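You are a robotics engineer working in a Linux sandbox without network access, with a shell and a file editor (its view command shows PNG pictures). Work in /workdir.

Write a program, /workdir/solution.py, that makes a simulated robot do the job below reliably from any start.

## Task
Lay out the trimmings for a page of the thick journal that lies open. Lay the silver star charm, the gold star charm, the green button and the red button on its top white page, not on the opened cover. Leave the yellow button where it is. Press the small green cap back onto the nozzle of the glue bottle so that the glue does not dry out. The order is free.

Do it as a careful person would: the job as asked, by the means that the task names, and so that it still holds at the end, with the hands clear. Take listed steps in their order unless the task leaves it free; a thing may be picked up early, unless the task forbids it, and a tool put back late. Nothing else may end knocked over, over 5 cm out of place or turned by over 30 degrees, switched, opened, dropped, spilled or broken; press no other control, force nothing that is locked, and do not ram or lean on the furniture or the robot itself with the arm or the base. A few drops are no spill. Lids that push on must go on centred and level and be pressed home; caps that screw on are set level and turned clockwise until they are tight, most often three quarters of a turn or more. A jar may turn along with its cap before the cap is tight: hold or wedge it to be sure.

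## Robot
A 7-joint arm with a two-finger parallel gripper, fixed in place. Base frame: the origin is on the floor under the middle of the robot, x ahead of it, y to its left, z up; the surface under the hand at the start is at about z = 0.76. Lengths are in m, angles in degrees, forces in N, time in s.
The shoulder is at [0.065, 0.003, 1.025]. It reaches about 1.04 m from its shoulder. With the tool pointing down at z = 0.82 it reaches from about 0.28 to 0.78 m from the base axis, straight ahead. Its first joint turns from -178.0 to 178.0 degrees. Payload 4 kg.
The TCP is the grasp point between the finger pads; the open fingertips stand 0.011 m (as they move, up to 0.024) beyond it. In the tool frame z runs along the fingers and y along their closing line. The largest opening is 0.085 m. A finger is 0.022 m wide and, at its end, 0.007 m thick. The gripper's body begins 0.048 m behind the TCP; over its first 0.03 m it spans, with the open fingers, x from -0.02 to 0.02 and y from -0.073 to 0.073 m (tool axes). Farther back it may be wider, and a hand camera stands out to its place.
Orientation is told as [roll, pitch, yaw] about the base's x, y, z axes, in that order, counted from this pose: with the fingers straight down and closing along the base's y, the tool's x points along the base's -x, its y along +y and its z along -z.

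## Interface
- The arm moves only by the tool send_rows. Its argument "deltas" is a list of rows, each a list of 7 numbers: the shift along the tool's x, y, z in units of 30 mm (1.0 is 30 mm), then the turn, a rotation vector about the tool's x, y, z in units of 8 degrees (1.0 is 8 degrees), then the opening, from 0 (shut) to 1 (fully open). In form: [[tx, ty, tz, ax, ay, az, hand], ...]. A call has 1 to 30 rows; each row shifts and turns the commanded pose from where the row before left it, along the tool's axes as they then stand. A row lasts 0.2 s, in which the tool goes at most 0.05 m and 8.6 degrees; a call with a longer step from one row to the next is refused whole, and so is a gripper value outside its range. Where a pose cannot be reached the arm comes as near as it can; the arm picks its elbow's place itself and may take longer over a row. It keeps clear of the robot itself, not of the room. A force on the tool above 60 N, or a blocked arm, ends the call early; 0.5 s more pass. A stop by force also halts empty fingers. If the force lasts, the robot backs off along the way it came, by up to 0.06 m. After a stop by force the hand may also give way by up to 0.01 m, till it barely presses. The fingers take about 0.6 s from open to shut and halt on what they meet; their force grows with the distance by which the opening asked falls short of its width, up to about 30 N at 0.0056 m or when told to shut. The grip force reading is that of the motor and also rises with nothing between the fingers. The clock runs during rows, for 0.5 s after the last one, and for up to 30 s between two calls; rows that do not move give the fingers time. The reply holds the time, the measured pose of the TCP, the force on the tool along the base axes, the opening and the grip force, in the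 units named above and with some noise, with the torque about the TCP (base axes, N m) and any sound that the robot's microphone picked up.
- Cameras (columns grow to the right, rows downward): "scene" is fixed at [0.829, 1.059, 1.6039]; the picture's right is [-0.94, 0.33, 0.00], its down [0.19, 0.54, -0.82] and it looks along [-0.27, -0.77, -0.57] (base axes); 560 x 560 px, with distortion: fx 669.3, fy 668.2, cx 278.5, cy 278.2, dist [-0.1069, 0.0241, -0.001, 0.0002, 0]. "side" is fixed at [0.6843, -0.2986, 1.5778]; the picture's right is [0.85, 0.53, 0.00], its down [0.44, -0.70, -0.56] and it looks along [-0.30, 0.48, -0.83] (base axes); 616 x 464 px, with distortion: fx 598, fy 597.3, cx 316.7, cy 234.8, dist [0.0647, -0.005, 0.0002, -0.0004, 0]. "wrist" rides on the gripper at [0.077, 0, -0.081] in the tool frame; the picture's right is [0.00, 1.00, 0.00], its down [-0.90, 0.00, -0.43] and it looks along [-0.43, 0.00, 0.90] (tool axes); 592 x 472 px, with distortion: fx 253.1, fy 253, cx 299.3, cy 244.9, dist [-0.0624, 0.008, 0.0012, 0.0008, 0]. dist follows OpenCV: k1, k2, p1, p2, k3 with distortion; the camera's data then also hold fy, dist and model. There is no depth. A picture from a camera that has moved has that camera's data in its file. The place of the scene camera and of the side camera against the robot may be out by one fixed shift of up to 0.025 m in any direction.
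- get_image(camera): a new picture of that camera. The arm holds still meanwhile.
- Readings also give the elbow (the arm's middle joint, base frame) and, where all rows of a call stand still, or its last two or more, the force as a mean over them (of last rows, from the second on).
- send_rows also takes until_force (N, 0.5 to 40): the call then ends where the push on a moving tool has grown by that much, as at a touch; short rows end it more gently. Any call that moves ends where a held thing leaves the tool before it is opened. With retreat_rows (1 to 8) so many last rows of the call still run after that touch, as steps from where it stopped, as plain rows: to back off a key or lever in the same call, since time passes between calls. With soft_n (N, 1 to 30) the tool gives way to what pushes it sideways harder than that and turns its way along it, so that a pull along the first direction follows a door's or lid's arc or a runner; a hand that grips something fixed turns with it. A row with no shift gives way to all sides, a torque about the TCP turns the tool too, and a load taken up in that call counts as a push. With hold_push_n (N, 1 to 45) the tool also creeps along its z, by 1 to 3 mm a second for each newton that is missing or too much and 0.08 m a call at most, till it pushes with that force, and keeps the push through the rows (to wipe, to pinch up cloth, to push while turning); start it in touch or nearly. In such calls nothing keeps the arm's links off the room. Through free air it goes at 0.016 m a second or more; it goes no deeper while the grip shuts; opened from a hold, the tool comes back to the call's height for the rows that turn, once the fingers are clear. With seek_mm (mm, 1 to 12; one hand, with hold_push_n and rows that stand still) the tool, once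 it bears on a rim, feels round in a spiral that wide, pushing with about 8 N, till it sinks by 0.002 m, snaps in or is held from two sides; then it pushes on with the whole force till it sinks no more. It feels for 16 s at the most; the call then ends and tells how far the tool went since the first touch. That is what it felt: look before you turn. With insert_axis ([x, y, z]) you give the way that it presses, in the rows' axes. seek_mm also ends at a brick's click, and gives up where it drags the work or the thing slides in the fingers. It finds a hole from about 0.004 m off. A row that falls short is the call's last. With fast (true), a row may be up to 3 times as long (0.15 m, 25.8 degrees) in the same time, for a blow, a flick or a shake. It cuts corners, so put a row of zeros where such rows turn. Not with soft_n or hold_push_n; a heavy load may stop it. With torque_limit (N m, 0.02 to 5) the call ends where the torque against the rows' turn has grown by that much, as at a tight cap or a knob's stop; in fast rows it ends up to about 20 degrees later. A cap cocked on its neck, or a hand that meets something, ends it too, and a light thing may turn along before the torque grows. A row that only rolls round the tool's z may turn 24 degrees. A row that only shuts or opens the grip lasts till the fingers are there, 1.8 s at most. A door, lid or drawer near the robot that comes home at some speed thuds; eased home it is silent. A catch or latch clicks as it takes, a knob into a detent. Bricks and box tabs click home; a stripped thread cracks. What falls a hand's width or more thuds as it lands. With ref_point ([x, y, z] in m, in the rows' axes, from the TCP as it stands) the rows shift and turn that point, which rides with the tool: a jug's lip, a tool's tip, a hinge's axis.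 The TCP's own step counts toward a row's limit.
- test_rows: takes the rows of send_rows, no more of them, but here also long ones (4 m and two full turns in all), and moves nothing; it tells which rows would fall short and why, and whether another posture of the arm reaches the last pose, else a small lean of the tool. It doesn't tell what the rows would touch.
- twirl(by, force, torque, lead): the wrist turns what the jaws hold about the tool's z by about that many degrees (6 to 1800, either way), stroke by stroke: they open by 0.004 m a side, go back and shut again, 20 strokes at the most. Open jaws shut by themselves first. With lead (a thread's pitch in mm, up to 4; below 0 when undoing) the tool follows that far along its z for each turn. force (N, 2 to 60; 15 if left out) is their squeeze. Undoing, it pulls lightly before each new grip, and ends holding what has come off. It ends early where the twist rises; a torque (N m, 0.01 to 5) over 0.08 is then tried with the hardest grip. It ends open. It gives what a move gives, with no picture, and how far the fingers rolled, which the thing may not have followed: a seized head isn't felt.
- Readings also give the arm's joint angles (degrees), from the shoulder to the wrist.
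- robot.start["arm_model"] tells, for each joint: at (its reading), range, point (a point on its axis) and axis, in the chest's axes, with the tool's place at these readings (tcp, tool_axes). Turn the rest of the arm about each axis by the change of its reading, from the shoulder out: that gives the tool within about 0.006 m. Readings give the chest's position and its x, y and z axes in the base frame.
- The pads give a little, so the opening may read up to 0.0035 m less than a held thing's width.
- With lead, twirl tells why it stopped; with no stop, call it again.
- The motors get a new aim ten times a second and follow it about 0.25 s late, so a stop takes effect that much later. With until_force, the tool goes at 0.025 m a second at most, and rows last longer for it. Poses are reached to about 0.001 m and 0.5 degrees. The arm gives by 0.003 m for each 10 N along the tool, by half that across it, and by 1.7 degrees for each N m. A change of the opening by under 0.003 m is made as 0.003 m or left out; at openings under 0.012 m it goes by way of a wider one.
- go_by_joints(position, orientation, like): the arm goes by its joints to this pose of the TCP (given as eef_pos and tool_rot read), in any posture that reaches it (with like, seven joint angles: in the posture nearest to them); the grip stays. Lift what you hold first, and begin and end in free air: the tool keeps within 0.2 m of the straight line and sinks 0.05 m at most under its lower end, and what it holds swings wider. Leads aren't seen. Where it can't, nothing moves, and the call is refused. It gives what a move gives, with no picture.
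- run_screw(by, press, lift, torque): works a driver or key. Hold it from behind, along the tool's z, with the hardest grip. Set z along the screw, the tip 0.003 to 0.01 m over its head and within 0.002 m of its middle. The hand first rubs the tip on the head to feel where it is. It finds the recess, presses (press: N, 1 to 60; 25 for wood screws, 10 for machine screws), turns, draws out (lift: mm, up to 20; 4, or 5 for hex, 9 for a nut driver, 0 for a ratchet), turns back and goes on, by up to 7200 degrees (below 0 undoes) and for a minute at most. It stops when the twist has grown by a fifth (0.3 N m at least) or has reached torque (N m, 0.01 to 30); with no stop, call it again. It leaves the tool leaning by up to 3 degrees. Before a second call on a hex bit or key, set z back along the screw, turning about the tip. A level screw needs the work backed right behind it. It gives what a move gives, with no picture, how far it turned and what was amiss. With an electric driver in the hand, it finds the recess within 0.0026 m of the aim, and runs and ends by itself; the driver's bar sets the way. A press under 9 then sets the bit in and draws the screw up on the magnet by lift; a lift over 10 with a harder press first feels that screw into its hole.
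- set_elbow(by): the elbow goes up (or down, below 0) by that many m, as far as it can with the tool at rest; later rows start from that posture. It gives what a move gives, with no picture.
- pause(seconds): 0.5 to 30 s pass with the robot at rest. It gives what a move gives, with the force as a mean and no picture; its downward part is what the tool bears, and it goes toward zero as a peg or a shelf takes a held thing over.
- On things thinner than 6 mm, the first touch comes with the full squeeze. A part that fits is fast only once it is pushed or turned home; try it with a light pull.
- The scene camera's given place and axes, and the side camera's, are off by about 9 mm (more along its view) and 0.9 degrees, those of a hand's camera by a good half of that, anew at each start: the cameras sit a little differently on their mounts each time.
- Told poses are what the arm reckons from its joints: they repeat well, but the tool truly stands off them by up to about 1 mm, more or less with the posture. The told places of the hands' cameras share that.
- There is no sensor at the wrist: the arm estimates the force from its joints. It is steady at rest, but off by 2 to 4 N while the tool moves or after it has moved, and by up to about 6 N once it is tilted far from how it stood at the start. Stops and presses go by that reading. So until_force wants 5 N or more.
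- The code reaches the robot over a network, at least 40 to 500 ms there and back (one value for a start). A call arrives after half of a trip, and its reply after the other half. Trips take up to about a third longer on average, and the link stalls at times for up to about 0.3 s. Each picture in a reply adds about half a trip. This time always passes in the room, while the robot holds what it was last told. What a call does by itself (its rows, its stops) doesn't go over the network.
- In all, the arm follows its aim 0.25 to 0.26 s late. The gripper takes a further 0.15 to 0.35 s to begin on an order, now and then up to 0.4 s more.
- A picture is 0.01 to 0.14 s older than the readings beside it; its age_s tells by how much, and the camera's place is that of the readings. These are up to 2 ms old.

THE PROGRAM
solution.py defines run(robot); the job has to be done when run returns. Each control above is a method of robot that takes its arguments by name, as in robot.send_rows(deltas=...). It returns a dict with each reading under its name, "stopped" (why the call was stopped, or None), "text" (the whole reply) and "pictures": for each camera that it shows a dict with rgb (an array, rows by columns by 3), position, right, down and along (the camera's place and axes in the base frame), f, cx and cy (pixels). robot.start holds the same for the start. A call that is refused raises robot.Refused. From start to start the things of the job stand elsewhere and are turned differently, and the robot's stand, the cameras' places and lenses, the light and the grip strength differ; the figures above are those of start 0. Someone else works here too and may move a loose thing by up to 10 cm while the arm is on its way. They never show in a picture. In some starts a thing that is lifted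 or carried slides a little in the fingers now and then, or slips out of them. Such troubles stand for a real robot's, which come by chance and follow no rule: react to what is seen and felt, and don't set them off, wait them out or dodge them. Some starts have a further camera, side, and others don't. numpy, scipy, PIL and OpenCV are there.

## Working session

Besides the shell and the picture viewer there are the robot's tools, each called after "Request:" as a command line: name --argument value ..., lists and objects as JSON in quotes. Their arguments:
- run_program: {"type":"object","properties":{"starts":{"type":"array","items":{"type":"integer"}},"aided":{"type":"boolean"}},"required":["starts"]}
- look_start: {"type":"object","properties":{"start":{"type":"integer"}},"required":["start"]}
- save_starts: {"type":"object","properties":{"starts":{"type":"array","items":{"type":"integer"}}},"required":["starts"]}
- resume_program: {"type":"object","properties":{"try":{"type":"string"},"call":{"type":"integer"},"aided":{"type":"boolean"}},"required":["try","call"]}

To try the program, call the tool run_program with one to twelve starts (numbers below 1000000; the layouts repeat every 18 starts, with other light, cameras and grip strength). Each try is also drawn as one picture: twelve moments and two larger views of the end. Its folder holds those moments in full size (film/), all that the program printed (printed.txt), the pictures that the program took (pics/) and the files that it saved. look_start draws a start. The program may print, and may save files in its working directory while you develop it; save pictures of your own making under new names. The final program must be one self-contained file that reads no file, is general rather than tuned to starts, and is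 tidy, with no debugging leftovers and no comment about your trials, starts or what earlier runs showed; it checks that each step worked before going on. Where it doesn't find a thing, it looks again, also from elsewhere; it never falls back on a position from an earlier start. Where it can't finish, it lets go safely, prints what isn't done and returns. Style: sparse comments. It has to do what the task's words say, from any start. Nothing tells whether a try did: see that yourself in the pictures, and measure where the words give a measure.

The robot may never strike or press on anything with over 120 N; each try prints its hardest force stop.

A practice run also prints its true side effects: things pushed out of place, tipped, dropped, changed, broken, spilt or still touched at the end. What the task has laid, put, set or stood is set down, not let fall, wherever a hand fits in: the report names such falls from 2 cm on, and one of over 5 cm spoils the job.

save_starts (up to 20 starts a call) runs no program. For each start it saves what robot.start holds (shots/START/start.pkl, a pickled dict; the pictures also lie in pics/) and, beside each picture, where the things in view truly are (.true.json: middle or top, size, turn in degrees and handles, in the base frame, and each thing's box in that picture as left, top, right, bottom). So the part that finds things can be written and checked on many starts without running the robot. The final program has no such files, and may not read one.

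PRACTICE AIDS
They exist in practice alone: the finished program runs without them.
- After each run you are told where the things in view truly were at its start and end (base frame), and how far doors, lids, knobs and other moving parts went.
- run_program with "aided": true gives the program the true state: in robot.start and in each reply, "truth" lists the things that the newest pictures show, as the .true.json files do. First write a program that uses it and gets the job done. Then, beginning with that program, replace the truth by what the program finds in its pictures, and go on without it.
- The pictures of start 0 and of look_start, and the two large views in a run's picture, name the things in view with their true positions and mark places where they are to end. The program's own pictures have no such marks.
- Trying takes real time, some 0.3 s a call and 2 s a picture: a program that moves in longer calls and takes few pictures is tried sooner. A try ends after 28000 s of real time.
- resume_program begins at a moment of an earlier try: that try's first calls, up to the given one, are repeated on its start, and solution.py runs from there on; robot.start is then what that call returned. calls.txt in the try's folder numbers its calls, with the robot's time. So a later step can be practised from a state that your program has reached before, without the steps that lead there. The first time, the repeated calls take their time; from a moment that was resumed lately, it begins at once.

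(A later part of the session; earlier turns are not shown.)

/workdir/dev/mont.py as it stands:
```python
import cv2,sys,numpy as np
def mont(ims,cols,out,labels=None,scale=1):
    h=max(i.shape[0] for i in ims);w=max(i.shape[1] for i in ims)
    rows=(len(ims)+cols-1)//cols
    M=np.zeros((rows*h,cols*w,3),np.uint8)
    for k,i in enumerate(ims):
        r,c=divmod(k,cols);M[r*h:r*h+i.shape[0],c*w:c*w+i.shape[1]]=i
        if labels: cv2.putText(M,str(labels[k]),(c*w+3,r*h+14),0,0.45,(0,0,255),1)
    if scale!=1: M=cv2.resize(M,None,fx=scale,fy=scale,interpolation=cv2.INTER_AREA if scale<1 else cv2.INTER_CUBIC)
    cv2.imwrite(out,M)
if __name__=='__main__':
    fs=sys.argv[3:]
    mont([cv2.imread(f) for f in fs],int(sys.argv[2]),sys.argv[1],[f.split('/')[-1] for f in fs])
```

```bash
cd /workdir && cat src/i_job.py
```

```text
# ---------------------------------------------------------------- the job

SPOTS = box((-0.023, 0.023), (-0.046, 0.0, 0.046), (0,))[:, :2]
CAP_SEAT, NOZZLE_TIP = TABLE + 0.1535, TABLE + 0.17
AROUND_FLAT, AROUND_CAP = 0.029, 0.022
SIGHT = np.array([[0.005], [0.02], [0.04], [0.06]])
FULL_PRESS = 50


def turns_at(at, step=6):
    return bearing(at) + np.arange(-150, 151, step)


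class Job:
    def __init__(self, robot):
        self.arm = Arm(robot)
        self.scene = Scene(self.arm)
        self.laid, self.missed, self.lost = [], [], {}
        self.taken, self.pressed = None, False

    def spot_place(self, spot):
        return self.scene.page["at"] + spot @ page_frame(self.scene.page)

    def is_laid(self, thing):
        return any(kind == thing["kind"] and apart(self.spot_place(spot), thing["at"]) < 0.02
                   for kind, spot in self.laid) and on_page(self.scene.page, thing["at"], 0.016)

    def loose(self, kind):
        things = [t for t in self.scene.things if t["kind"] == kind and not self.is_laid(t)]
        return max(things, key=lambda t: t["score"] + 0.2 * (t["floor"] == TABLE), default=None)

    def to_do(self):
        kinds = list(WANTED) + ["cap"] * (not self.pressed)
        for kind, _ in self.laid:
            kinds.remove(kind)
        return kinds

    # ---- getting about

    def choose(self, ways, from_above=True):
        """The best way that the robot confirms it can go."""
        for way in sorted(ways, key=lambda w: w["cost"])[:12]:
            angles = way["turn"], way["lean"]
            stops = [hover_over(way["goal"], orientation(*angles))] * from_above + [way["goal"] + NEAR * UP, way["goal"]]
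            rows = self.arm.rows([(stop, *angles) for stop in stops], 0.1, 30)
            if "every row is in reach" in self.arm.robot.test_rows(deltas=rows)["text"]:
                return way
        raise Trouble("there is no way to reach it")

    def rise(self):
        arm = self.arm
        if arm.at[2] < 0.9:
            arm.move(arm.at + NEAR * UP, within=0.02, step=0.02)
        if arm.at[2] < HIGH - 0.02:
            arm.move(hover_over(arm.at, arm.axes), within=0.03)

    def carry(self, way):
        """Take what is held to just above the way's goal."""
        arm = self.arm
        stops = low_path(np.r_[arm.at[:2], arm.turn, arm.lean], np.r_[way["goal"][:2], way["turn"], way["lean"]],
                         round(arm.width, 3), self.scene)
        arm.follow(stops, 0.03)
        if np.linalg.norm(arm.at - stops[-1][0]) > 0.01:
            raise Trouble("the arm fell short")

    # ---- picking up

    def obstacles(self, thing):
        scene = self.scene
        obstacles = scene.neighbours(thing["at"], thing)
        if thing["floor"] == TABLE:
            obstacles.append((clutter_around(scene.views, scene.wood, thing), 0.004))
        if thing["floor"] < TABLE + 0.025:
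            obstacles.append((functools.partial(gap_to_journal, page=scene.page), 0.004))
        if on_page(scene.page, thing["at"], -0.005):
            obstacles.append((functools.partial(gap_to_spine, page=scene.page), 0.003))
        return obstacles

    def way_to_grasp(self, thing):
        scene, at, obstacles = self.scene, thing["at"], self.obstacles(thing)
        floor = np.array([*at[:2], thing["floor"]])
        misses = [turn for place, turn in self.missed if apart(place, at) < 0.015]

        def ways(tips, width, leans, preference, turns=turns_at(at), shifts=np.arange(-2, 3) * 0.003, **dragging):
            def cost(turn, lean, shift):
                repeats = sum(np.abs(wrapped(turn - missed, 180)) < 20 for missed in misses)
                sight = at + orientation(turn, 0 * turn)[:, None, :, 0] * (0.012 + SIGHT / 2) + SIGHT * UP
                hidden = (gap_to_journal(sight, scene.page) < 0) * (thing["floor"] < TABLE + 0.025)
                return preference(turn, lean, shift) + np.abs(turn - self.arm.turn) / 900 + repeats + 2 * hidden

            return ways_in(tips, width, turns, leans, shifts, scene.bottle, obstacles, cost, **dragging)

        def for_cap(turn, lean, shift):
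            over_nozzle = np.array([*scene.bottle[:2], NOZZLE_TIP + 0.04])
            axes = orientation(np.full_like(lean, bearing(over_nozzle)), lean)
            too_far = stretch(over_nozzle - 0.03 * axes[:, :, 2] + 0.012 * UP, axes) > FARTHEST
            return np.abs(lean) / 40 + (shift / 0.0095) ** 2 + 100 * too_far

        def for_flat(turn, lean, shift):
            along, across, _ = (floor_normal(thing, scene.page) @ orientation(turn, lean)).T
            slit = 0.011 * np.abs(along) - shift * along + 0.025 * np.abs(across)
            cost = (slit / (0.0003 if thing["kind"] == "star" else 0.0017)) ** 2 + np.abs(along) + (shift / 0.0095) ** 2 + len(misses)
            if thing["kind"] == "star":
                cost += (wrapped(turn + 90 - thing["turn"], 36) / 12) ** 2 + (np.abs(shift) > 0.004)
            return cost

        def for_dragging(turn, lean, shift):
            return 2.2 + np.abs(lean) / 10 + (shift / 0.016) ** 2

        if is_standing(thing):
            return self.choose(ways(floor + 0.005 * UP, AROUND_CAP, np.arange(-12, 25, 6), for_cap))
        if thing["kind"] == "cap":
            turn = bearing(at) + wrapped(np.degrees(thing["heading"]) - bearing(at))
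            return self.choose(ways(floor, AROUND_CAP, np.arange(-12, 13, 3), lambda _, lean, shift: np.abs(lean + 3) / 20 + 30 * shift,
                                    turns=(turn,), shifts=(0, 0.003)))
        found = ways(floor, AROUND_FLAT, np.arange(-24, 25, 4), for_flat)
        if min((way["cost"] for way in found), default=9) > 2:
            top, stroke = floor + 0.003 * UP, way_out(at, obstacles, scene)
            found += ways(top, 0.0, (0,), for_dragging, shifts=np.arange(-3, 4) * 0.004, stroke=stroke)
            for width, side in itertools.product((0.06, 0.085), (-1, 1)):
                found += ways(top, width, (-4, 0, 4), lambda *way: 0.5 + for_dragging(*way), shifts=(-0.006, 0, 0.004),
                              aside=side * (width / 2 + 0.0035), stroke=stroke)
        return self.choose(found)

    def approach(self, thing):
        """Come to just above a thing; returns the way in, aimed by a close look."""
        arm, scene = self.arm, self.scene
        for _ in range(3):
            way, bottle = self.way_to_grasp(thing), scene.bottle
            scene.notice_bottle([scene.look_from(way["goal"], way["turn"], way["lean"])])
            if apart(bottle, scene.bottle) < 0.003:
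                break
        arm.opening = way["width"] or AROUND_FLAT
        arm.move(way["goal"] + NEAR * UP, within=0.002)
        seen = scene.find_again(thing, 0.008 if thing["floor"] == TABLE else 0.012)
        if seen is None or is_standing(seen) != is_standing(thing):
            scene.forget(thing)
            raise Trouble("it is not where it was")
        if thing.get("heading") is not None:
            way["turn"] += np.clip(wrapped(np.degrees(seen["heading"]) - way["turn"]), -15, 15)
        way["goal"] = way["goal"] + (seen["at"] - thing["at"]) * (1, 1, 0)
        thing["at"] = np.array([*seen["at"][:2], thing["at"][2]])
        return way

    def reach_down(self, thing, way):
        """Bring the fingers down beside a thing, or onto one that is to be dragged."""
        arm, goal = self.arm, way["goal"]
        arm.opening = way["width"]
        # Off the table the height is less sure, and a raised page gives way.
        above, below = (0.0025, 0.006) if thing["floor"] == TABLE and way["stroke"] is None else (0.006, 0.04)
        close = journal_under(goal, self.scene.page)[1] < 0.04 and thing["floor"] < TABLE + 0.025 and not is_standing(thing)
        height = 0.035 if close else 0.023 if thing["kind"] == "cap" else 0.009 + above
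        arm.move(goal + height * UP, way["turn"], within=0.001, step=0.02)
        touch = arm.feel_down(goal, 0 if is_standing(thing) else below)
        for _ in range(2 * close):
            if touch is not None and touch >= above:
                goal = goal + 0.1 * way_out(thing["at"], self.obstacles(thing), self.scene)
                arm.move(goal + (touch + 0.004) * UP, within=0.001)
                touch = arm.feel_down(goal, below)
        if not (touch is None if is_standing(thing) else touch is not None and touch < above):
            self.missed.append((thing["at"], way["turn"]))
            raise Trouble("the fingers did not get down to it")

    def drag(self, thing, way):
        """Draw a thing into the open under a fingertip."""
        arm = self.arm
        arm.shift(-0.0035 * UP)
        arm.shift(way["stroke"])
        arm.shift(0.01 * UP)
        self.missed.append((thing["at"], way["turn"]))
        self.lost[thing["kind"]] = self.let_go()
        self.scene.look_around(thing["at"], radius=0.07)

    def grasp(self, thing, way):
        arm, kind = self.arm, thing["kind"]
        arm.grip(0)
        self.scene.forget(thing)
        if not (0.007 < arm.width < 0.016 if kind == "cap" else 0.016 < arm.width < 0.025):
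            arm.grip(way["width"])
            self.missed.append((thing["at"], way["turn"]))
            raise Trouble("it was not caught")
        arm.holding = True
        self.taken = dict(way, goal=arm.at, kind=kind, held=(thing["at"] - arm.at) @ arm.axes,
                          upright=way["lean"] + (0 if thing.get("heading") is None else 96))

    def put_back(self):
        """Set what is held down where it was taken."""
        self.carry(self.taken)
        self.arm.feel_down(self.taken["goal"], 0.005)
        self.arm.grip(self.taken["width"])

    # ---- laying

    def way_to_page(self):
        others = [t["at"] for t in self.scene.things] + [self.spot_place(spot) for _, spot in self.laid]
        free = [at for at in map(self.spot_place, SPOTS) if all(apart(at, other) > 0.032 for other in others)]
        if not free:
            raise Trouble("there is no room on the page")
        at = min(free, key=lambda place: apart(place, SHOULDER) + any(apart(place, p) < 0.04 for p in self.lost.values()))

        def preference(turn, lean, _):
            return np.abs(turn - self.arm.turn) / 400 + np.abs(turn - bearing(at)) / 600 + lean / 10

        return self.choose(ways_in(at, AROUND_FLAT, turns_at(at, 10), np.arange(0, 25, 3), (0,), self.scene.bottle,
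                                   self.scene.neighbours(at), preference), False)

    def lay(self):
        arm, scene, kind = self.arm, self.scene, self.taken["kind"]
        for _ in range(2):
            way, page = self.way_to_page(), scene.page
            self.carry(way)
            if not scene.notice_page([arm.look()]):
                scene.page = page
                break
        touch = arm.feel_down(way["goal"], 0.01)
        if touch is None:
            raise Trouble("the page was not felt")
        scene.page["raised"] &= touch > 0.005
        arm.grip(AROUND_FLAT)
        arm.move(way["goal"] + NEAR * UP, step=0.02)
        seen = scene.find_again(dict(kind=kind, at=way["tips"] + (touch + HALF_THICK) * UP), 0.012)
        self.rise()
        scene.notice_page([scene.look()])
        if seen is None or not on_page(scene.page, seen["at"], 0.016):
            raise Trouble("it is not seen on the page")
        self.laid.append((kind, page_frame(scene.page) @ (seen["at"] - scene.page["at"])))

    def check_page(self):
        """Keep as laid only what is seen on the page."""
        views = self.scene.look_around(self.scene.page["at"], LEVELS[-1:], 0.11)
        self.laid = [(kind, spot) for kind, spot in self.laid
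                     if any(find_outline(view, kind, self.spot_place(spot) + 0.003 * UP, 0.008, 0.3) for view in views)]

    # ---- the cap

    def over_nozzle(self, turn, height):
        """Where the TCP is when the held cap is upright, with its rim on the bottle's axis at that height."""
        return np.array([*self.scene.bottle[:2], height + 0.0105]) - orientation(turn, self.taken["upright"]) @ self.taken["held"]

    def way_to_nozzle(self):
        ways, lean = [], self.taken["upright"]
        for turn in turns_at(self.scene.bottle, 15):
            goal, axes = self.over_nozzle(turn, CAP_SEAT), orientation(turn, lean)
            reach = stretch(goal + NEAR * UP, axes)
            if NEAREST + 0.04 < reach < FARTHEST and gap_to_journal(goal + hand_points(0.03) @ axes.T, self.scene.page) > 0.025:
                cost = abs(turn - bearing(goal)) / 200 + abs(turn - self.arm.turn) / 400 + 5 * max(0.42 - reach, 0)
                ways.append(dict(goal=goal, turn=turn, lean=lean, cost=cost))
        return self.choose(ways, False)

    def press(self, most):
        """Push straight down in small steps until the cap snaps home, then ease off; returns the force reached."""
        arm, touch, pushed = self.arm, self.arm.at, np.zeros(3)
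        rest, force = arm.reading["force"][2], 0.0
        while not arm.snapped and force < most and touch[2] - arm.at[2] < 0.004 and pushed[2] > -0.06:
            step = 0.6 * (touch - arm.at) * (1, 1, 0) - 0.002 * UP
            pushed += step
            arm.shift(step)
            force = arm.reading["force"][2] - rest
        # A little load stays, so that the fingers don't pull the cap up again.
        spring = arm.at - touch - pushed
        if spring[2] > 0.002:
            arm.shift(spring - 0.002 * UP)
        return force

    def pose_on_cap(self):
        """The turn and lean with which the hand reaches the top of the bottle from above."""
        at = np.array([*self.scene.bottle[:2], LOW + 0.02])
        return bearing(at), next((lean for lean in range(0, 30, 3) if stretch(at, orientation(bearing(at), lean)) < FARTHEST), 30)

    def check_cap(self):
        """Look at the nozzle from close above, with the fingers open."""
        scene = self.scene
        self.arm.opening = 0.0865
        turn, lean = self.pose_on_cap()
        views = (scene.look_from(scene.bottle, turn + swing, lean, LOW) for swing in (0, 50, -50))
        found = next(filter(None, (find_bottle([view], CAPPED, *AREA) for view in views)), None)
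        scene.capped = found is not None
        self.pressed = scene.capped and self.arm.snapped
        if found is None:
            raise Trouble("it is not seen on the nozzle")
        scene.bottle = found["at"]

    def cap_bottle(self):
        arm, scene = self.arm, self.scene
        for _ in range(3):
            way, before = self.way_to_nozzle(), scene.bottle
            self.carry(way)
            if not scene.notice_bottle([arm.look()]) and way["lean"] < 45:
                self.rise()
                scene.look_around(before, LEVELS[:1])
            elif apart(before, scene.bottle) < 0.01:
                break
        else:
            raise Trouble("the bottle is not in sight")
        arm.move(self.over_nozzle(way["turn"], NOZZLE_TIP + 0.006), way["turn"], way["lean"], 0.001, 0.02)
        arm.snapped = False
        touch = arm.feel_down(self.over_nozzle(way["turn"], CAP_SEAT), 0.012)
        if touch is None or touch > 0.008:
            raise Trouble("it did not go over the nozzle")
        self.press(22 if way["lean"] < 45 else 12)
        arm.grip(0.026)
        arm.move(arm.at + 0.04 * UP, step=0.02)
        if way["lean"] > 45:
            self.let_go()
        self.check_cap()

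    def press_cap_home(self):
        """Press on a cap that sits loosely on the nozzle, with the shut fingers."""
        arm = self.arm
        self.check_cap()
        angles = self.pose_on_cap()
        goal = np.array([*self.scene.bottle[:2], CAP_SEAT + CAP[1][1]]) - tip_reach(0) * orientation(*angles)[:, 2]
        arm.opening = 0
        arm.move(goal + 0.025 * UP, *angles)
        arm.move(goal + 0.012 * UP, within=0.001)
        touch = arm.feel_down(goal, 0.008)
        if touch is None:
            raise Trouble("it was not felt on the nozzle")
        if self.press(FULL_PRESS) >= FULL_PRESS:
            arm.snapped = True
        arm.move(goal + 0.025 * UP)
        self.check_cap()

    # ---- the whole

    def seek(self, kind):
        """The thing of that kind that is still to be moved, looking for it again if need be."""
        def short():
            return sum(t["kind"] == kind and not self.is_laid(t) for t in self.scene.things) < self.to_do().count(kind)

        if short() and kind in self.lost:
            self.scene.look_around(self.lost[kind], radius=0.12, close=True)
        if not short():
            self.lost.pop(kind, None)
        if self.loose(kind) is None:
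            self.scene.survey(LEVELS)
        if self.loose(kind) is None:
            raise Trouble("it was not found")
        return self.loose(kind)

    def attempt(self, kind):
        self.let_go()
        if kind == "cap" and self.scene.capped:
            return self.press_cap_home()
        thing = self.seek(kind)
        way = self.approach(thing)
        self.reach_down(thing, way)
        if way["stroke"] is not None:
            return self.drag(thing, way)
        self.grasp(thing, way)
        return self.cap_bottle() if kind == "cap" else self.lay()

    def let_go(self):
        """Get the hand empty and clear of everything, and the arm into a plain posture; returns where the hand was."""
        arm = self.arm
        with contextlib.suppress(Trouble):
            if arm.holding:
                self.put_back()
        if arm.holding:
            arm.feel_down(np.array([*arm.at[:2], TABLE]), 0)
            arm.grip(AROUND_FLAT)
        where = arm.at
        self.rise()
        if arm.lean > 45 or abs(arm.reading["joint angles"][2]) > 45:
            arm.move(hover_over(arm.at, arm.axes, HIGH + 0.08), within=0.05)
            arm.unfold()
        arm.opening = 0.0865
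        return where

    def work(self):
        troubles = Trouble, self.arm.robot.Refused, ValueError, cv2.error
        self.arm.unfold()
        self.scene.explore()
        tries, failures = collections.Counter(), collections.Counter()
        while kinds := [kind for kind in self.to_do() if tries[kind] < 7 * max(WANTED.count(kind), 1)]:
            kind = min(kinds, key=lambda k: failures[k] // 2)
            tries[kind] += 1
            try:
                self.attempt(kind)
                if not self.to_do():
                    self.check_page()
            except troubles as trouble:
                print(f"{kind}: {trouble}")
                failures[kind] += 1
                with contextlib.suppress(*troubles):
                    self.lost[kind] = self.let_go()
                    self.scene.look_around(self.lost[kind])
                tries[kind] += self.loose(kind) is None


def run(robot):
    job = Job(robot)
    try:
        job.work()
    except (Trouble, robot.Refused) as trouble:
        print(f"stopped: {trouble}")
    with contextlib.suppress(Trouble, robot.Refused):
        job.let_go()
        job.arm.move([0.45, 0.1, HIGH], 0, 0, within=0.02)
    print("not done: " + ", ".join(job.to_do()) if job.to_do() else "done")
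```

```bash
cd /workdir && cat src/c_flat.py src/d_solid.py src/e_page.py
```

```text
# ---------------------------------------------------------------- stars and buttons

WANTED = ("star", "star", "green button", "red button")
STAR_R, BUTTON_R, WINDOW_R, HALF_THICK = 0.012, 0.0108, 0.0155, 0.002


@functools.lru_cache(None)
def stencils(step):
    """A round window and the shapes within it: the button first, then the star at each turn."""
    n, fine = 2 * int(WINDOW_R / step) + 1, 8
    turns = np.arange(0, 72, 3 if step < 0.001 else 9)

    def drawn(radii, angles):
        canvas = np.zeros((n * fine, n * fine), np.uint8)
        corners = np.c_[radii * np.cos(angles), radii * np.sin(angles)] / step * fine + (n * fine - 1) / 2
        cv2.fillPoly(canvas, [(corners * 16).round().astype(np.int32)], 255, shift=4)
        return cv2.resize(canvas, (n, n), interpolation=cv2.INTER_AREA).astype(np.float32) / 255

    around, points = np.linspace(0, 2 * np.pi, 60, endpoint=False), np.radians(np.arange(10) * 36.0)
    shapes = [drawn(BUTTON_R, around)]
    shapes += [drawn(np.tile([STAR_R, STAR_R * 0.46], 5), points + np.radians(t)) for t in turns]
    return drawn(WINDOW_R, around), shapes, turns


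def tones(rgb, light=0.45):
    """Lab colours in which brightness counts for less than hue."""
    lab = cv2.cvtColor(np.float32(rgb) / 255, cv2.COLOR_RGB2Lab)
    return (lab - np.float32([70, 0, 0])) * np.float32([light, 1, 1])


def colour_name(rgb):
    r, g, b = np.asarray(rgb, float) + 4
    if r > 1.35 * g and g - b < 0.3 * (r - b):
        return "red"
    if g > 1.06 * r and g > 1.03 * b:
        return "green"
    return "yellow" if g > 1.2 * b and g - b > 0.6 * (r - b) else "other"


def fits_by_colour(rgb, seen, step):
    """For each shape and place, how much of the colours in the window the shape explains."""
    window, shapes, _ = stencils(step)
    image = tones(rgb)
    whole = cv2.filter2D(np.float32(seen), -1, window, borderType=cv2.BORDER_CONSTANT) > 0.93 * window.sum()
    spread = cv2.filter2D(image ** 2, -1, window) - cv2.filter2D(image, -1, window) ** 2 / window.sum()
    fits = []
    for shape in shapes:
        shape = cv2.GaussianBlur(shape, (0, 0), max(0.5, 0.0005 / step))
        shape -= (shape * window).sum() / window.sum()
        fits.append((cv2.filter2D(image, -1, shape * window) ** 2).sum(2) / (shape * shape * window).sum())
    return np.array(fits) * whole / (spread.sum(2) + 1.5 * window.sum())


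def edge_directions(image):
    """Per pixel, the edge's direction as a doubled-angle vector, and its energy."""
    gx, gy = (np.atleast_3d(cv2.Sobel(image, cv2.CV_32F, dx, 1 - dx, scale=0.125)) for dx in (1, 0))
    return np.dstack([(gx * gx - gy * gy).sum(2), (2 * gx * gy).sum(2)]), (gx * gx + gy * gy).sum(2)


def fits_by_outline(rgb, seen, step):
    """For each shape and place, how well the edges follow its outline; glare and backgrounds matter less here."""
    blur = min(0.8, 0.0005 / step)
    directions, energy = edge_directions(cv2.GaussianBlur(tones(rgb, 1.0), (0, 0), blur))
    directions *= (seen / (energy + 0.6 * step / 0.0004))[:, :, None]
    directions = np.pad(directions, [(len(stencils(step)[0]) // 2,)] * 2 + [(0,)])
    outlines = (edge_directions(cv2.GaussianBlur(shape, (0, 0), blur)) for shape in stencils(step)[1])
    return np.array([cv2.matchTemplate(directions, wanted / weight.sum(), cv2.TM_CCORR) for wanted, weight in outlines])


def find_flat(view, low, high, z, step, least, fitter):
    """Stars and buttons on a level, the best fit first."""
    window, shapes, turns = stencils(step)
    n = len(window) // 2
    grid = level_grid(np.subtract(low[:2], n * step), np.add(high[:2], n * step), z, step)
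    rgb, seen = view.sample(grid)
    if not seen[n:-n, n:-n].any():
        return []
    fits = fitter(rgb, seen, step)[:, n:-n, n:-n]
    best = fits.max(0)
    reach = 2 * int(0.008 / step) + 1
    found = []
    for row, col in np.argwhere((best >= least) & (best == cv2.dilate(best, np.ones((reach, reach))))):
        which, patch = int(fits[:, row, col].argmax()), rgb[row:row + 2 * n + 1, col:col + 2 * n + 1]
        inner, outer = patch[shapes[which] > 0.9], patch[(shapes[which] < 0.1) & (window > 0.5)]
        cells = np.argwhere(best >= 0.95 * best[row, col])
        middle = cells[np.abs(cells - (row, col)).max(1) * step < 0.002].mean(0)
        found.append(dict(kind="star" if which else colour_name(inner.mean(0)) + " button", turn=float(turns[which - 1]),
                          at=grid[n, n] + step * np.array([middle[1], middle[0], 0]), score=float(best[row, col]),
                          view=view, outer=outer.mean(0)))
    return sorted(found, key=lambda f: -f["score"])


def find_outline(view, kind, at, radius, least):
    """A star or button of that kind near a place, or None."""
    found = find_flat(view, at - radius, at + radius, at[2], 0.0004, least, fits_by_outline)
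    return next((f for f in found if f["kind"] == kind or kind != "star" and "other" in f["kind"]), None)


def meet(sightings, z):
    """The point nearest to the rays of the sightings; their level z holds where the rays don't tell."""
    normal, total = np.outer(UP, UP) * 1e-3, UP * z * 1e-3
    for seen in sightings:
        ray = unit(seen["at"] - seen["view"].at)
        across = (np.eye(3) - np.outer(ray, ray)) * (0.3 / np.linalg.norm(seen["at"] - seen["view"].at)) ** 2
        normal, total = normal + across, total + across @ seen["at"]
    return np.linalg.solve(normal, total)


def in_sight(view, at, radius=WINDOW_R, farthest=0.5):
    ring = at + radius * np.array([[[1, 0, 0], [-1, 0, 0], [0, 1, 0], [0, -1, 0], [0, 0, 0]]])
    return np.linalg.norm(view.at - at) < farthest and view.sample(ring)[1].all()


def weigh_flat(views, kind, at, fitter):
    """Place in space and mean score of a star or button that is thought to lie near `at`."""
    views = [v for v in views if in_sight(v, at)]
    for margin in (0.008, 0.003):
        sightings = []
        for view in views:
            sightings += [f for f in find_flat(view, at - margin, at + margin, at[2], 0.0006, 0.4, fitter) if f["kind"] == kind][:1]
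        if not sightings:
            return None
        at = meet(sightings, at[2])
    # One view in three may be spoilt by glare or by something in front.
    scores = sorted((f["score"] for f in sightings), reverse=True) + [0.0] * (len(views) - len(sightings))
    best = max(sightings, key=lambda f: f["score"])
    return dict(best, at=at, floor=at[2] - HALF_THICK, votes=len(sightings),
                score=float(np.mean(scores[:max(1, round(len(views) * 0.6))])))


def search_flat(views, low, high, levels):
    """All stars and buttons that several views agree on."""
    things = []
    for fitter, for_hint, for_star in ((fits_by_colour, 0.55, 0.66), (fits_by_outline, 0.3, 0.53)):
        for z in np.add(levels, HALF_THICK):
            hints, tried = [], [t["at"] for t in things]
            for view in views:
                near_low, near_high = np.maximum(low, view.at[:2] - 0.33), np.minimum(high, view.at[:2] + 0.33)
                if (near_low < near_high).all():
                    hints += find_flat(view, near_low, near_high, z, 0.0013, for_hint, fitter)
            for hint in sorted((f for f in hints if f["kind"] in WANTED + ("yellow button",)), key=lambda f: -f["score"]):
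                alike = [f["at"] for f in hints if f["kind"] == hint["kind"] and apart(f["at"], hint["at"]) < 0.008]
                if len(alike) < 2 or any(apart(hint["at"], at) < 0.012 for at in tried):
                    continue
                tried.append(hint["at"])
                thing = weigh_flat(views, hint["kind"], np.mean(alike, 0), fitter)
                if thing is None or thing["score"] < (for_star if thing["kind"] == "star" else 0.66):
                    continue
                printed_on_blue = thing["outer"][2] > 1.2 * thing["outer"][0]
                known = any(apart(thing["at"], t["at"]) < 0.012 for t in things)
                if abs(thing["at"][2] - z) < 0.016 and not printed_on_blue and not known:
                    things.append(thing)
    return things


def apart(a, b):
    return float(np.hypot(a[0] - b[0], a[1] - b[1]))


# ---------------------------------------------------------------- cap and bottle

# Outlines of turned parts as (radius, height over the foot).
CAP = ((0.0062, 0.0004), (0.004, 0.0205))
COLLAR = ((0.0125, 0.13), (0.0127, 0.1423), (0.0052, 0.147))
CAPPED = COLLAR + ((0.004, 0.1735),)
ROUND = np.stack([f(np.radians(np.arange(0, 360, 15))) for f in (np.cos, np.sin)], 1)


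def green_blobs(view):
    """Green patches of a picture, each with its reach in every direction of ROUND."""
    if view.blobs is not None:
        return view.blobs
    soft = cv2.GaussianBlur(np.float32(view.rgb), (0, 0), 0.7)
    r, g, b = np.moveaxis(soft, 2, 0)
    seeds = ((g - r) > 0.08 * (g + r + 25)) & (g > 0.9 * b) & (view.free > 0)
    # This is near zero on the green plastic in any shade, so an edge lies at half of what is behind it.
    pale = view.rgb[:, :, 0] - np.float32(0.6) * view.rgb[:, :, 1]
    behind = cv2.dilate(r - 0.6 * g, np.ones((7, 7), np.uint8))
    count, labels, stats, centres = cv2.connectedComponentsWithStats(np.uint8(seeds))
    open_space = cv2.erode(view.free, np.ones((5, 5), np.uint8), borderValue=0)
    view.blobs = []
    for label in range(1, count):
        left, top, wide, high, area = stats[label]
        if not 15 <= area <= 20000:
            continue
        left, top = max(left - 4, 0), max(top - 4, 0)
        window = np.s_[top:top + high + 8, left:left + wide + 8]
        own = np.uint8(labels[window] == label)
        near = cv2.dilate(own, cv2.getStructuringElement(cv2.MORPH_ELLIPSE, (5, 5)))
        inside = np.where(near > 0, np.maximum(behind[window], 30) * 0.5 - pale[window], -20)
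        inside = np.where(behind[window] < 30, own * 40.0 - 20, inside)
        fine = cv2.resize(np.float32(inside), None, fx=4, fy=4, interpolation=cv2.INTER_LINEAR)
        points = cv2.findNonZero(np.uint8(fine > 0))
        if points is None:
            continue
        hull = np.float32((cv2.convexHull(points)[:, 0] + 0.5) / 4 - 0.5 + (left, top))
        size = cv2.contourArea(hull)
        if size > 10 and (fine > 0).sum() / 16 > 0.6 * size:
            ends = hull[(hull @ ROUND.T).argmax(0)]
            col, row = np.clip(ends.round().astype(int), 0, np.array(labels.shape[::-1]) - 1).T
            view.blobs.append(dict(view=view, hull=hull, size=size, middle=ends.mean(0), reach=(ends * ROUND).sum(1),
                                   sure=open_space[row, col] > 0))
    return view.blobs


def turned_part(profile, foot, axis=UP):
    across = unit(np.cross(axis, [0.3, 0.1, 0.05]))
    ring = ROUND @ np.array([across, np.cross(axis, across)])
    return np.concatenate([foot + height * axis + radius * ring for radius, height in profile])


def overlap(blob, points):
    outline = cv2.convexHull(np.float32(blob["view"].project(points)))
    common = cv2.intersectConvexConvex(outline, blob["hull"])[0]
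    return common / (cv2.contourArea(outline) + blob["size"] - common)


def lying_axis(heading):
    slope = (CAP[0][0] - CAP[1][0]) / CAP[1][1]
    return unit(np.array([np.cos(heading), np.sin(heading), -slope]))


def weigh_solid(views, profile, middle, heading=None, firm=0.01):
    """Fit a turned part near `middle`: upright, or lying toward a heading. Its height holds to about `firm`."""
    half = (profile[0][1] + profile[-1][1]) / 2

    def posed(x):
        axis = UP if heading is None else lying_axis(x[3] * 100)
        return turned_part(profile, x[:3] - half * axis, axis)

    def residuals(x):
        points = posed(x)
        misses = [((b["view"].project(points) @ ROUND.T).max(0) - b["reach"]) for b in blobs]
        misses = [(m - np.median(m[b["sure"]]) * 0.7)[b["sure"]] for m, b in zip(misses, blobs)]
        return np.concatenate(misses + [[(x[2] - middle[2]) / firm * 0.7]])

    x = np.array(middle if heading is None else [*middle, heading / 100], float)
    views = [v for v in views if in_sight(v, x[:3], profile[0][0], 0.55)]
    for least in (0.08, 0.45):
        blobs = []
        for view in views:
            spot = view.project(x[:3])
            near = [b for b in green_blobs(view) if np.linalg.norm(b["middle"] - spot) < 60 and b["sure"].sum() > 12]
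            best = max(near, key=lambda b: overlap(b, posed(x)), default=None)
            if best is not None and overlap(best, posed(x)) > least:
                blobs.append(best)
        if not blobs:
            return None
        x = least_squares(residuals, x, x_scale=0.001, loss="soft_l1", f_scale=0.5, xtol=1e-5, max_nfev=30).x
    scores = sorted((overlap(b, posed(x)) for b in blobs), reverse=True) + [0.0] * (len(views) - len(blobs))
    return dict(at=x[:3], heading=None if heading is None else x[3] * 100, votes=len(blobs),
                score=float(np.mean(scores[:max(1, round(len(views) * 0.6))])))


def hints_of_solid(views, profile, z, low, high):
    """Places on a level at which green patches of about the part's size coincide."""
    half = (profile[0][1] + profile[-1][1]) / 2
    hints = []
    for view in views:
        for blob in green_blobs(view):
            at = view.on_level(blob["middle"], z)[0]
            if (low <= at[:2]).all() and (at[:2] <= high).all() and np.linalg.norm(at - view.at) < 0.55:
                if overlap(blob, turned_part(profile, at - half * UP)) > 0.35:
                    hints.append(at)
    places = []
    for at in hints:
        if all(apart(at, p) > 0.008 for p in places):
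            places.append(np.median([h for h in hints if apart(h, at) < 0.012], 0))
    return places


def find_bottle(views, profile, low, high):
    z = TABLE + (profile[0][1] + profile[-1][1]) / 2
    firm = 0.01 if len(views) > 1 else 0.0005
    found = [weigh_solid(views, profile, at, firm=firm) for at in hints_of_solid(views, profile, z, low, high)]
    found = [f for f in found if f and f["score"] > 0.8 and abs(f["at"][2] - z) < 0.008]
    return max(found, key=lambda f: f["score"] + 0.02 * f["votes"], default=None)


def weigh_cap(views, at, firm=0.01):
    """The cap near `at`, which is a point of the surface that it stands or lies on."""
    found = [weigh_solid(views, CAP, at + 0.0105 * UP, firm=firm)]
    if not found[0] or found[0]["score"] < 0.85:
        found += [weigh_solid(views, CAP, at + 0.005 * UP, h, firm) for h in np.radians([0, 60, 120, 180, 240, 300])]
    best = max(filter(None, found), key=lambda f: f["score"], default=None)
    if best and best["score"] > 0.75:
        return dict(best, kind="cap", floor=best["at"][2] - (0.0105 if best["heading"] is None else 0.005))
    return None


def is_standing(thing):
    return thing["kind"] == "cap" and thing["heading"] is None


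def search_cap(views, low, high, levels):
    found = [weigh_cap(views, at - 0.008 * UP) for z in levels for at in hints_of_solid(views, CAP, z + 0.008, low, high)]
    found = [f for f in found if f and f["votes"] >= min(2, len(views)) and TABLE - 0.006 < f["floor"] < 0.86]
    return sorted(found, key=lambda f: -f["score"])[:1]


# ---------------------------------------------------------------- table and journal

MAT_Z, SPINE_Z, PAGE_Z = 0.774, 0.825, 0.822
PAGE_HALF = np.array([0.056, 0.086])


def wood_colour(views):
    """The usual colour of the table in front of the robot."""
    grid = level_grid((0.3, -0.3), (0.52, 0.45), TABLE, 0.01)
    return np.median(np.concatenate([rgb[seen] for rgb, seen in (v.sample(grid) for v in views)]), 0)


def against_wood(rgb, wood):
    """Brightness, blueness and greenness as logarithms, all zero for the table's wood."""
    r, g, b = np.moveaxis(np.log((cv2.GaussianBlur(np.float32(rgb), (0, 0), 0.8) + 3) / (wood + 3)), -1, 0)
    return r, b - r, g - r - 0.45 * (b - r)


def kraft_and_white(rgb, wood):
    light, blue, green = against_wood(rgb, wood)
    kraft = np.clip(2 - np.abs(blue + 0.34) / 0.09, 0, 1) * (np.abs(green - 0.06) < 0.09) * (light > -0.7)
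    return kraft, np.clip((blue - 0.1) / 0.1, 0, 1) * (light > -0.35)


def bare_table(views, wood, grid):
    """Where on a grid at table level any view shows plain wood."""
    bare = np.zeros(grid.shape[:2], bool)
    for view in views:
        rgb, seen = view.sample(grid)
        light, blue, green = against_wood(rgb, wood)
        near = np.linalg.norm(grid - view.at, axis=2) < 0.55
        bare |= seen & near & (light > -0.7) & (np.abs(blue + 0.02) < 0.14) & (np.abs(green) < 0.06)
    return bare


def page_frame(page):
    """Axes of the page on the level: from the spine to the free edge, and along the spine."""
    c, s = np.cos(page["turn"]), np.sin(page["turn"])
    return np.array([[c, s, 0.0], [-s, c, 0.0]])


def page_margin(page, points):
    return (PAGE_HALF - np.abs((points - page["at"]) @ page_frame(page).T)).min(-1)


def on_page(page, at, margin):
    return page_margin(page, at) > margin and at[2] > PAGE_Z - 0.012


def find_page(views, wood, low, high):
    """The white page, by the strip of kraft cover that adjoins it along the spine."""
    step = 0.002
    grid = level_grid(np.subtract(low, 0.16), np.add(high, 0.16), SPINE_Z, step)
    maps = np.zeros((*grid.shape[:2], 3), np.float32)
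    for view in views:
        rgb, seen = view.sample(grid)
        kraft, white = kraft_and_white(rgb, wood)
        slant = np.linalg.norm(grid - view.at, axis=2) / (view.at[2] - SPINE_Z)
        maps += np.dstack([kraft, white, np.ones_like(kraft)]) * (seen * (slant < 1.7) / slant ** 4)[:, :, None]
    known = maps[:, :, 2:] > 0
    maps = np.float32(np.dstack([maps[:, :, :2] / np.maximum(maps[:, :, 2:], 1e-6), known]))

    def patch(u, w):
        return box(np.arange(*u, 0.004), np.arange(w[0], w[1] + 0.001, 0.004), (0,))[:, :2]

    cover, sheet = patch((-0.1, -0.063), (-0.096, 0.096)), patch((-0.056, 0.04), (-0.08, 0.08))
    rim = np.r_[patch((-0.06, -0.05), (-0.08, 0.08)), patch((-0.1, -0.063), (0.1, 0.12)),
                patch((-0.1, -0.063), (-0.12, -0.1))]
    parts = ((cover, 0, 0.6), (sheet, 1, 0.4), (rim, 0, -0.6))

    def scores(poses):
        c, s = np.cos(poses[:, 2:]), np.sin(poses[:, 2:])
        total = 0
        for points, channel, weight in parts:
            x = poses[:, :1] + c * points[:, 0] - s * points[:, 1] - grid[0, 0, 0]
            y = poses[:, 1:2] + s * points[:, 0] + c * points[:, 1] - grid[0, 0, 1]
            values = cv2.remap(maps, np.float32(x / step), np.float32(y / step), cv2.INTER_LINEAR).mean(1)
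            total = total + weight * values[:, channel] / np.maximum(values[:, 2], 0.75)
        return total

    places = level_grid(low, high, 0, 0.012).reshape(-1, 3)
    places = places[cv2.remap(cv2.blur(maps[:, :, 1], (35, 35)), np.float32((places[None, :, :2] - grid[0, 0, :2]) / step),
                              None, cv2.INTER_NEAREST)[0] > 0.4]
    if not len(places):
        return None
    tries = [places + (0, 0, turn) for turn in np.radians(np.arange(0, 360, 10))]
    best = max((poses[scores(poses).argmax()] for poses in tries), key=lambda pose: scores(pose[None])[0])
    around = box(*[(-2, -1, 0, 1, 2)] * 3) * (1, 1, 15)
    for size in (0.004, 0.004, 0.002, 0.001):
        values = scores(best + around * size)
        best = best + size * around[values > values.max() - 0.004].mean(0)
    page = dict(at=np.array([*best[:2], PAGE_Z]), turn=best[2], score=float(values.max()), raised=True)
    return dict(page, at=page["at"] + along_spine(views, wood, page) * page_frame(page)[1])


def along_spine(views, wood, page):
    """How far the page lies along the spine from where it is thought to be, by the ends of the sloping cover."""
    strip = level_grid((-0.085, -0.117), (-0.07, 0.123), 0, 0.001)
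    points = page["at"] + strip[:, :, :2] @ page_frame(page) + (0.024 + 0.36 * strip[:, :, :1]) * UP
    shifts, ends = np.arange(-12, 13), []
    for view in views:
        rgb, seen = view.sample(points)
        kraft = kraft_and_white(rgb, wood)[0].mean(1)
        # Each end is taken from the views that look at it from within, where no wall shows below it.
        for side in (-1, 1):
            rows = 120 + side * 98 + shifts
            if seen[rows].all() and side * (view.at - page["at"]) @ page_frame(page)[1] < 0.11 and kraft[rows].max() > 0.7:
                ends.append((side, side * (kraft[rows].sum() / kraft[rows].max() - 12.5)))
    sides = [np.median([end for s, end in ends if s == side]) for side in {s for s, _ in ends}]
    return 0.001 * float(np.mean(sides)) if sides else 0.0
```

```bash
cd /workdir && cat dev/hook.py lg.sh; ls runs | tail -5; ls runs/022_start38; grep -n "" runs/022_start38/log.txt | tail -60 | cut -c1-220
```

```text
# ======== dev hook
import pickle, time, traceback
_LOG, _TXT = [], []
def _note(*a): _TXT.append(' '.join(str(np.round(x,4).tolist()) if isinstance(x,(np.ndarray,float,np.floating)) else str(x) for x in a))
def _wrap(cls,name,after):
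    f=getattr(cls,name)
    def g(self,*a,**k):
        t=time.process_time()
        try: r=f(self,*a,**k)
        except Exception as e:
            _note('  !',name,repr(e),_st(self) if name=='send' else ''); raise
        after(self,r,a,k,time.process_time()-t); return r
    setattr(cls,name,g)
def _tr(r):
    return [(t['name'][:6],t.get('centre',t.get('top')),t.get('tilt')) for t in r.get('truth',[]) if t['name'] in('star charm','button','glue cap','glue bottle')]
def _st(a): 
    r=a.reading; return f"at {r['eef_pos']} turn {a.turn:.0f} lean {a.lean:.1f} w {r['grip_width']} F {r['force']} q {[round(x) for x in r['joint angles']]} t {r['time']} {(r['stopped'] or '')[:34]} {r['text'].partition('heard')[2].split(chr(10))[0][:30]}"
_wrap(Arm,'send',lambda s,r,a,k,t:_note('    send',len(a[0]),k or '',_st(s)))
def _look(s,r,a,k,t):
    _LOG.append(dict(rgb=r.rgb,told_at=r.told_at,told_axes=r.told_axes,focal=r.focal,middle=r.middle,dist=r.dist,tool=r.tool,width=r.width,mount=s.mount,time=s.reading['time'])); _note('   look',len(_LOG)-1)
_wrap(Arm,'look',_look)
_wrap(Scene,'take_stock',lambda s,r,a,k,t:_note('stock',f'{t:.1f}s',' '.join(f"{x['kind'][:3]}{x['at'].round(3).tolist()}{x['score']:.2f}"+('' if x.get('heading') is None else f"h{np.degrees(x['heading']):.0f}") for x in s.things),'bottle',s.bottle))
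_wrap(Scene,'notice_page',lambda s,r,a,k,t:_note('page',f'{t:.1f}s',r,s.page and (s.page['at'].round(4).tolist(),round(np.degrees(s.page['turn'])),round(s.page['score'],2))))
_wrap(Scene,'notice_bottle',lambda s,r,a,k,t:_note('  bottle',r,s.bottle))
_wrap(Job,'choose',lambda s,r,a,k,t:_note('  way',r['goal'],r['turn'],r['lean'],r.get('width'),r.get('stroke'),'cost',r['cost'],'rank',sum(w['cost']<r['cost'] for w in a[0])))
_wrap(Scene,'find_again',lambda s,r,a,k,t:_note('  again',a[0]['kind'],r and (((r['at']-a[0]['at'])*1000).round(1).tolist(),round(r['score'],2))))
for _n in ('grasp','drag','lay','cap_bottle','press_cap_home','check_page','check_cap','put_back','attempt'): _wrap(Job,_n,lambda s,r,a,k,t,_n=_n:_note('DONE',_n,[k for k,_ in s.laid],s.arm.snapped))
_run=run
def run(robot):
    try: _run(robot)
    except Exception: print(traceback.format_exc()[-350:])
    finally:
        open('log.txt','w').write('\n'.join(_TXT)+'\n'); pickle.dump(_LOG,open('views.pkl','wb'))
#!/bin/bash
# lg.sh RUN pattern before after
grep -n -B${3:-3} -A${4:-3} -- "$2" /workdir/runs/$1*/log.txt | sed 's/ q \[[^]]*\]//; s/{.until_force.: 6}/UF/; s/stopped in row/s/' | cut -c1-${5:-210}
021_start2
021_start5
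022_start38
022_start43
022_start48
calls.txt
film
film.png
log.txt
pics
printed.txt
solution.py
views.pkl
159:  again red button ([-0.6, -0.2, 0.0], 0.92)
160:    send 2  at [0.4728, -0.111, 0.7941] turn -9 lean -0.2 w 0.0287 F [-1.3, 0.0, 1.1] q [-3, 37, 18, 109, -18, 36, 24] t 260.3  
161:    send 1  at [0.4725, -0.1121, 0.7952] turn -9 lean -0.2 w 0.0287 F [-1.2, 0.3, 1.6] q [-3, 37, 18, 110, -18, 36, 23] t 261.4  
162:    send 5 {'until_force': 6} at [0.4733, -0.1123, 0.7837] turn -9 lean -0.2 w 0.0287 F [-0.8, 1.2, 1.7] q [-4, 38, 17, 110, -18, 35, 24] t 263.3 stopped in row 5: the force on the 
163:    send 2  at [0.4735, -0.1124, 0.7842] turn -9 lean -0.2 w 0.022 F [-0.1, 1.0, 2.8] q [-4, 38, 17, 110, -18, 35, 24] t 265.3  
164:DONE grasp ['star', 'star', 'green button'] False
165:  way [0.7044, 0.2235, 0.8454] -0.8735 0.0 0.029 None cost 0.0536 rank 0
166:    send 19  at [0.7047, 0.2233, 0.8641] turn -1 lean 0.2 w 0.022 F [0.6, -0.4, 2.5] q [24, 62, 17, 38, -15, 82, -14] t 270.6  
167:   look 38
168:page 0.3s False ([0.7129, 0.1756, 0.822], 219, 0.92)
169:    send 8 {'until_force': 6} at [0.7055, 0.2234, 0.8463] turn -1 lean 0.2 w 0.022 F [-0.6, 0.5, 1.1] q [24, 63, 17, 39, -15, 79, -14] t 273.8 stopped in row 8: the force on the 
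170:    send 2  at [0.7055, 0.2234, 0.8462] turn -1 lean 0.2 w 0.0284 F [-0.3, 0.3, 0.6] q [24, 63, 17, 39, -15, 79, -14] t 275.7  
171:    send 3  at [0.7035, 0.2232, 0.8899] turn -1 lean 0.1 w 0.0284 F [-0.8, -0.1, 1.1] q [24, 61, 17, 35, -15, 85, -15] t 277.2  
172:   look 39
173:  again red button ([1.5, 0.2, 0.0], 0.98)
174:    send 3  at [0.7036, 0.2227, 0.9355] turn -1 lean 0.2 w 0.0284 F [-0.6, 0.8, 0.8] q [22, 60, 17, 28, -15, 92, -16] t 279.3  
175:    send 3  at [0.6506, 0.2052, 1.0502] turn -1 lean 0.2 w 0.0284 F [-1.1, 0.0, -0.6] q [24, 48, 17, 32, -13, 100, -16] t 280.7  
176:   look 40
177:page 0.8s False ([0.7147, 0.1738, 0.822], 218, 0.96)
178:DONE lay ['star', 'star', 'green button', 'red button'] False
179:DONE attempt ['star', 'star', 'green button', 'red button'] False
180:  way [0.4196, -0.1045, 0.7889] 1.7876 0.0 0.022 None cost 0.0032 rank 0
181:    send 9  at [0.4197, -0.1051, 1.0497] turn 2 lean 0.2 w 0.0853 F [-0.5, 0.4, 0.1] q [4, 10, 24, 96, -4, 75, 24] t 285.8  
182:   look 41
183:  bottle True [0.3654, 0.0395, 0.8984]
184:    send 5  at [0.4192, -0.105, 0.8333] turn 2 lean -0.2 w 0.0215 F [-0.5, -0.3, 0.3] q [-1, 28, 20, 118, -15, 37, 33] t 288.1  
185:   look 42
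186:  again cap ([0.3, -0.4, -0.1], 0.94)
187:    send 2  at [0.4201, -0.1047, 0.8125] turn 2 lean 0.0 w 0.0215 F [-0.8, -0.4, 0.3] q [-3, 30, 18, 119, -17, 33, 35] t 289.9  
188:    send 6 {'until_force': 6} at [0.42, -0.1049, 0.7888] turn 2 lean 0.1 w 0.0215 F [-0.6, -0.7, -0.3] q [-5, 34, 16, 120, -19, 29, 37] t 292.0  
189:    send 2  at [0.42, -0.1049, 0.7891] turn 2 lean 0.1 w 0.0128 F [-0.3, -0.9, 0.0] q [-5, 34, 16, 120, -19, 29, 37] t 293.6  
190:DONE grasp ['star', 'star', 'green button', 'red button'] False
191:  way [0.3655, 0.0396, 0.9426] 7.366 0.0 None None cost 0.0585 rank 0
192:    send 11  at [0.3661, 0.04, 0.9836] turn 7 lean 0.2 w 0.0128 F [0.4, -0.2, 1.3] q [20, 4, 13, 115, -1, 61, 2] t 297.2  
193:   look 43
194:  bottle True [0.3638, 0.0393, 0.8986]
195:    send 1  at [0.3647, 0.0394, 0.9655] turn 7 lean -0.5 w 0.0128 F [0.1, -0.3, 0.9] q [20, 6, 13, 117, -1, 58, 2] t 298.7  
196:    send 9 {'until_force': 6} at [0.3644, 0.0397, 0.9419] turn 7 lean -0.5 w 0.0128 F [-0.3, -0.3, 2.6] q [19, 8, 13, 120, -2, 53, 2] t 301.2 stopped in row 8: the force on the 
197:    send 1  at [0.3649, 0.0394, 0.9417] turn 7 lean -0.2 w 0.0128 F [-0.3, -0.8, 5.9] q [19, 8, 13, 120, -2, 53, 3] t 302.2  
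198:    send 1  at [0.365, 0.0393, 0.9419] turn 7 lean -0.1 w 0.0128 F [-0.2, -0.9, 10.4] q [19, 8, 13, 120, -2, 53, 3] t 303.2  
199:    send 1  at [0.3654, 0.0395, 0.9406] turn 7 lean 0.1 w 0.0128 F [-0.7, -1.6, 13.0] q [19, 8, 13, 120, -2, 52, 2] t 304.4  : snap
200:    send 1  at [0.3656, 0.0395, 0.9406] turn 7 lean -0.2 w 0.0128 F [-0.4, -0.8, 5.7] q [19, 8, 13, 120, -2, 53, 3] t 305.5  
201:    send 2  at [0.3654, 0.0394, 0.9407] turn 7 lean -0.4 w 0.0255 F [-0.6, -0.5, 1.2] q [19, 8, 13, 120, -2, 53, 3] t 307.5  
202:    send 3  at [0.365, 0.0392, 0.9783] turn 7 lean -0.2 w 0.0255 F [0.3, -0.7, -0.4] q [19, 5, 13, 115, -2, 60, 2] t 309.1  
203:    send 1  at [0.3644, 0.0389, 0.9799] turn 7 lean -0.0 w 0.0853 F [0.1, -1.0, -0.7] q [19, 4, 13, 115, -1, 60, 2] t 310.8  
204:   look 44
205:DONE check_cap ['star', 'star', 'green button', 'red button'] True
206:DONE cap_bottle ['star', 'star', 'green button', 'red button'] True
207:DONE attempt ['star', 'star', 'green button', 'red button'] True
208:    send 13  at [0.6595, 0.1564, 1.0494] turn -85 lean 5.1 w 0.0853 F [-0.6, -0.4, -0.1] q [24, 49, 26, 32, -15, 102, -94] t 315.1  
209:   look 45
210:    send 14  at [0.7143, 0.1733, 1.0497] turn 15 lean 20.3 w 0.0853 F [0.1, 0.8, 0.6] q [18, 37, 8, 56, -6, 66, 3] t 319.9  
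211:   look 46
212:    send 14  at [0.6581, 0.1615, 1.0509] turn 115 lean 5.5 w 0.0853 F [0.3, 0.1, 1.1] q [9, 50, -12, 30, 4, 102, 98] t 324.1  
213:   look 47
214:page 1.0s False ([0.7154, 0.173, 0.822], 219, 0.95)
215:  bottle False [0.3634, 0.0391, 0.9117]
216:stock 2.8s yel[0.484, -0.255, 0.762]0.89 gre[0.725, 0.124, 0.824]0.88 red[0.706, 0.224, 0.824]0.88 sta[0.694, 0.161, 0.824]0.86 sta[0.669, 0.193, 0.824]0.64 bottle [0.3634, 0.0391, 0.9117]
217:DONE check_page ['star', 'star', 'green button', 'red button'] True
218:    send 16  at [0.4499, 0.1013, 1.0487] turn 0 lean 0.4 w 0.0853 F [0.2, 0.0, 1.2] q [21, 13, 8, 91, -2, 76, -13] t 333.5  
```

```bash
cd /workdir && cat dev/t_v.py dev/data.py | head -70; grep -n "bottle" runs/022_start38/log.txt | sed 's/stock.*bottle/stock bottle/' | cut -c1-120; cat runs/022_start38/printed.txt | tail -20 | cut -c1-600
```

```text
from data import *
def crops(run,at,h,idx):
    V=load(run); ims=[];lab=[]; at=np.array(at)
    for i in idx:
        g=S.level_grid(at[:2]-h,at[:2]+h,at[2],h/120); rgb,seen=V[i].sample(g); rgb=rgb.copy(); rgb[~seen]//=2
        ims.append(rgb[::-1][:240,:240]); o=S.find_outline(V[i],'star',at,0.008,0.1)
        lab.append(f"{i} o{o['score'] if o else 0:.2f}")
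    return ims,lab
import glob,pickle,sys,numpy as np,cv2,os
sys.path.insert(0,'/workdir/dev')
from mont import mont
np.set_printoptions(precision=4,suppress=True,linewidth=200)
def build():
    src=''.join(open(f).read() for f in sorted(glob.glob('/workdir/src/*.py')))
    open('/workdir/dev/sol.py','w').write(src)
build()
import sol as S
from scipy.spatial.transform import Rotation as Rot
def mkview(r,mount=np.zeros(6)):
    st=r['state']
    R=Rot.from_euler('xyz',st['tool_rot'],degrees=True).as_matrix()@np.diag([-1.,1.,-1.])
    return S.View(r['pictures']['wrist'],mount,(np.array(st['eef_pos']),R),st['grip_width'])
def surveys(sel=None,cal=True):
    for d in sorted(glob.glob('/workdir/runs/00[56]_start*')):
        s=int(d.split('start')[1])
        if sel and s not in sel: continue
        L=pickle.load(open(d+'/log.pkl','rb'))
        T={}
        for t in L[0]['start_truth']+[t for r in L for t in r['truth']]:
            p=t.get('centre',t.get('top'))
            if not any(k[0]==t['name'] and np.linalg.norm(np.array(k[1])-p)<0.004 for k in T): T[(t['name'],tuple(p))]=t
        m=np.load(d+'/mount.npy') if cal else np.zeros(6)
        yield s,d,[mkview(r,m) for r in L],list(T.values())
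def show(ims,cols,labels=None,scale=1,out='/workdir/v.png'):
    mont([np.ascontiguousarray((i if i.ndim==3 else np.dstack([i]*3))[:,:,::-1]).astype(np.uint8) for i in ims],cols,out,labels,scale)
def tr(T,name): return [t for t in T if t['name']==name]
def load(run):
    d=glob.glob(f'/workdir/runs/{run}*')[0]; V=[]
    L=pickle.load(open(d+'/views.pkl','rb'))
    for r in L:
        v=S.View.__new__(S.View); v.__dict__.update({k:r[k] for k in r if k!='mount'}); v.blobs=None; v.remount(L[-1]['mount']); V.append(v)
    return V
24:  bottle True [0.3653, 0.0395, 0.8986]
25:stock bottle [0.3653, 0.0395, 0.8986]
29:  bottle False [0.3653, 0.0395, 0.8986]
55:  bottle True [0.3655, 0.0395, 0.8985]
72:  bottle True [0.3655, 0.0395, 0.8995]
73:stock bottle [0.3655, 0.0395, 0.8995]
80:  bottle True [0.3652, 0.0395, 0.8985]
97:  bottle True [0.3654, 0.0395, 0.8994]
98:stock bottle [0.3654, 0.0395, 0.8994]
104:  bottle True [0.3654, 0.0393, 0.8985]
130:  bottle True [0.3657, 0.0394, 0.8985]
156:  bottle False [0.3657, 0.0394, 0.8985]
183:  bottle True [0.3654, 0.0395, 0.8984]
194:  bottle True [0.3638, 0.0393, 0.8986]
206:DONE cap_bottle ['star', 'star', 'green button', 'red button'] True
215:  bottle False [0.3634, 0.0391, 0.9117]
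216:stock bottle [0.3634, 0.0391, 0.9117]
done
```

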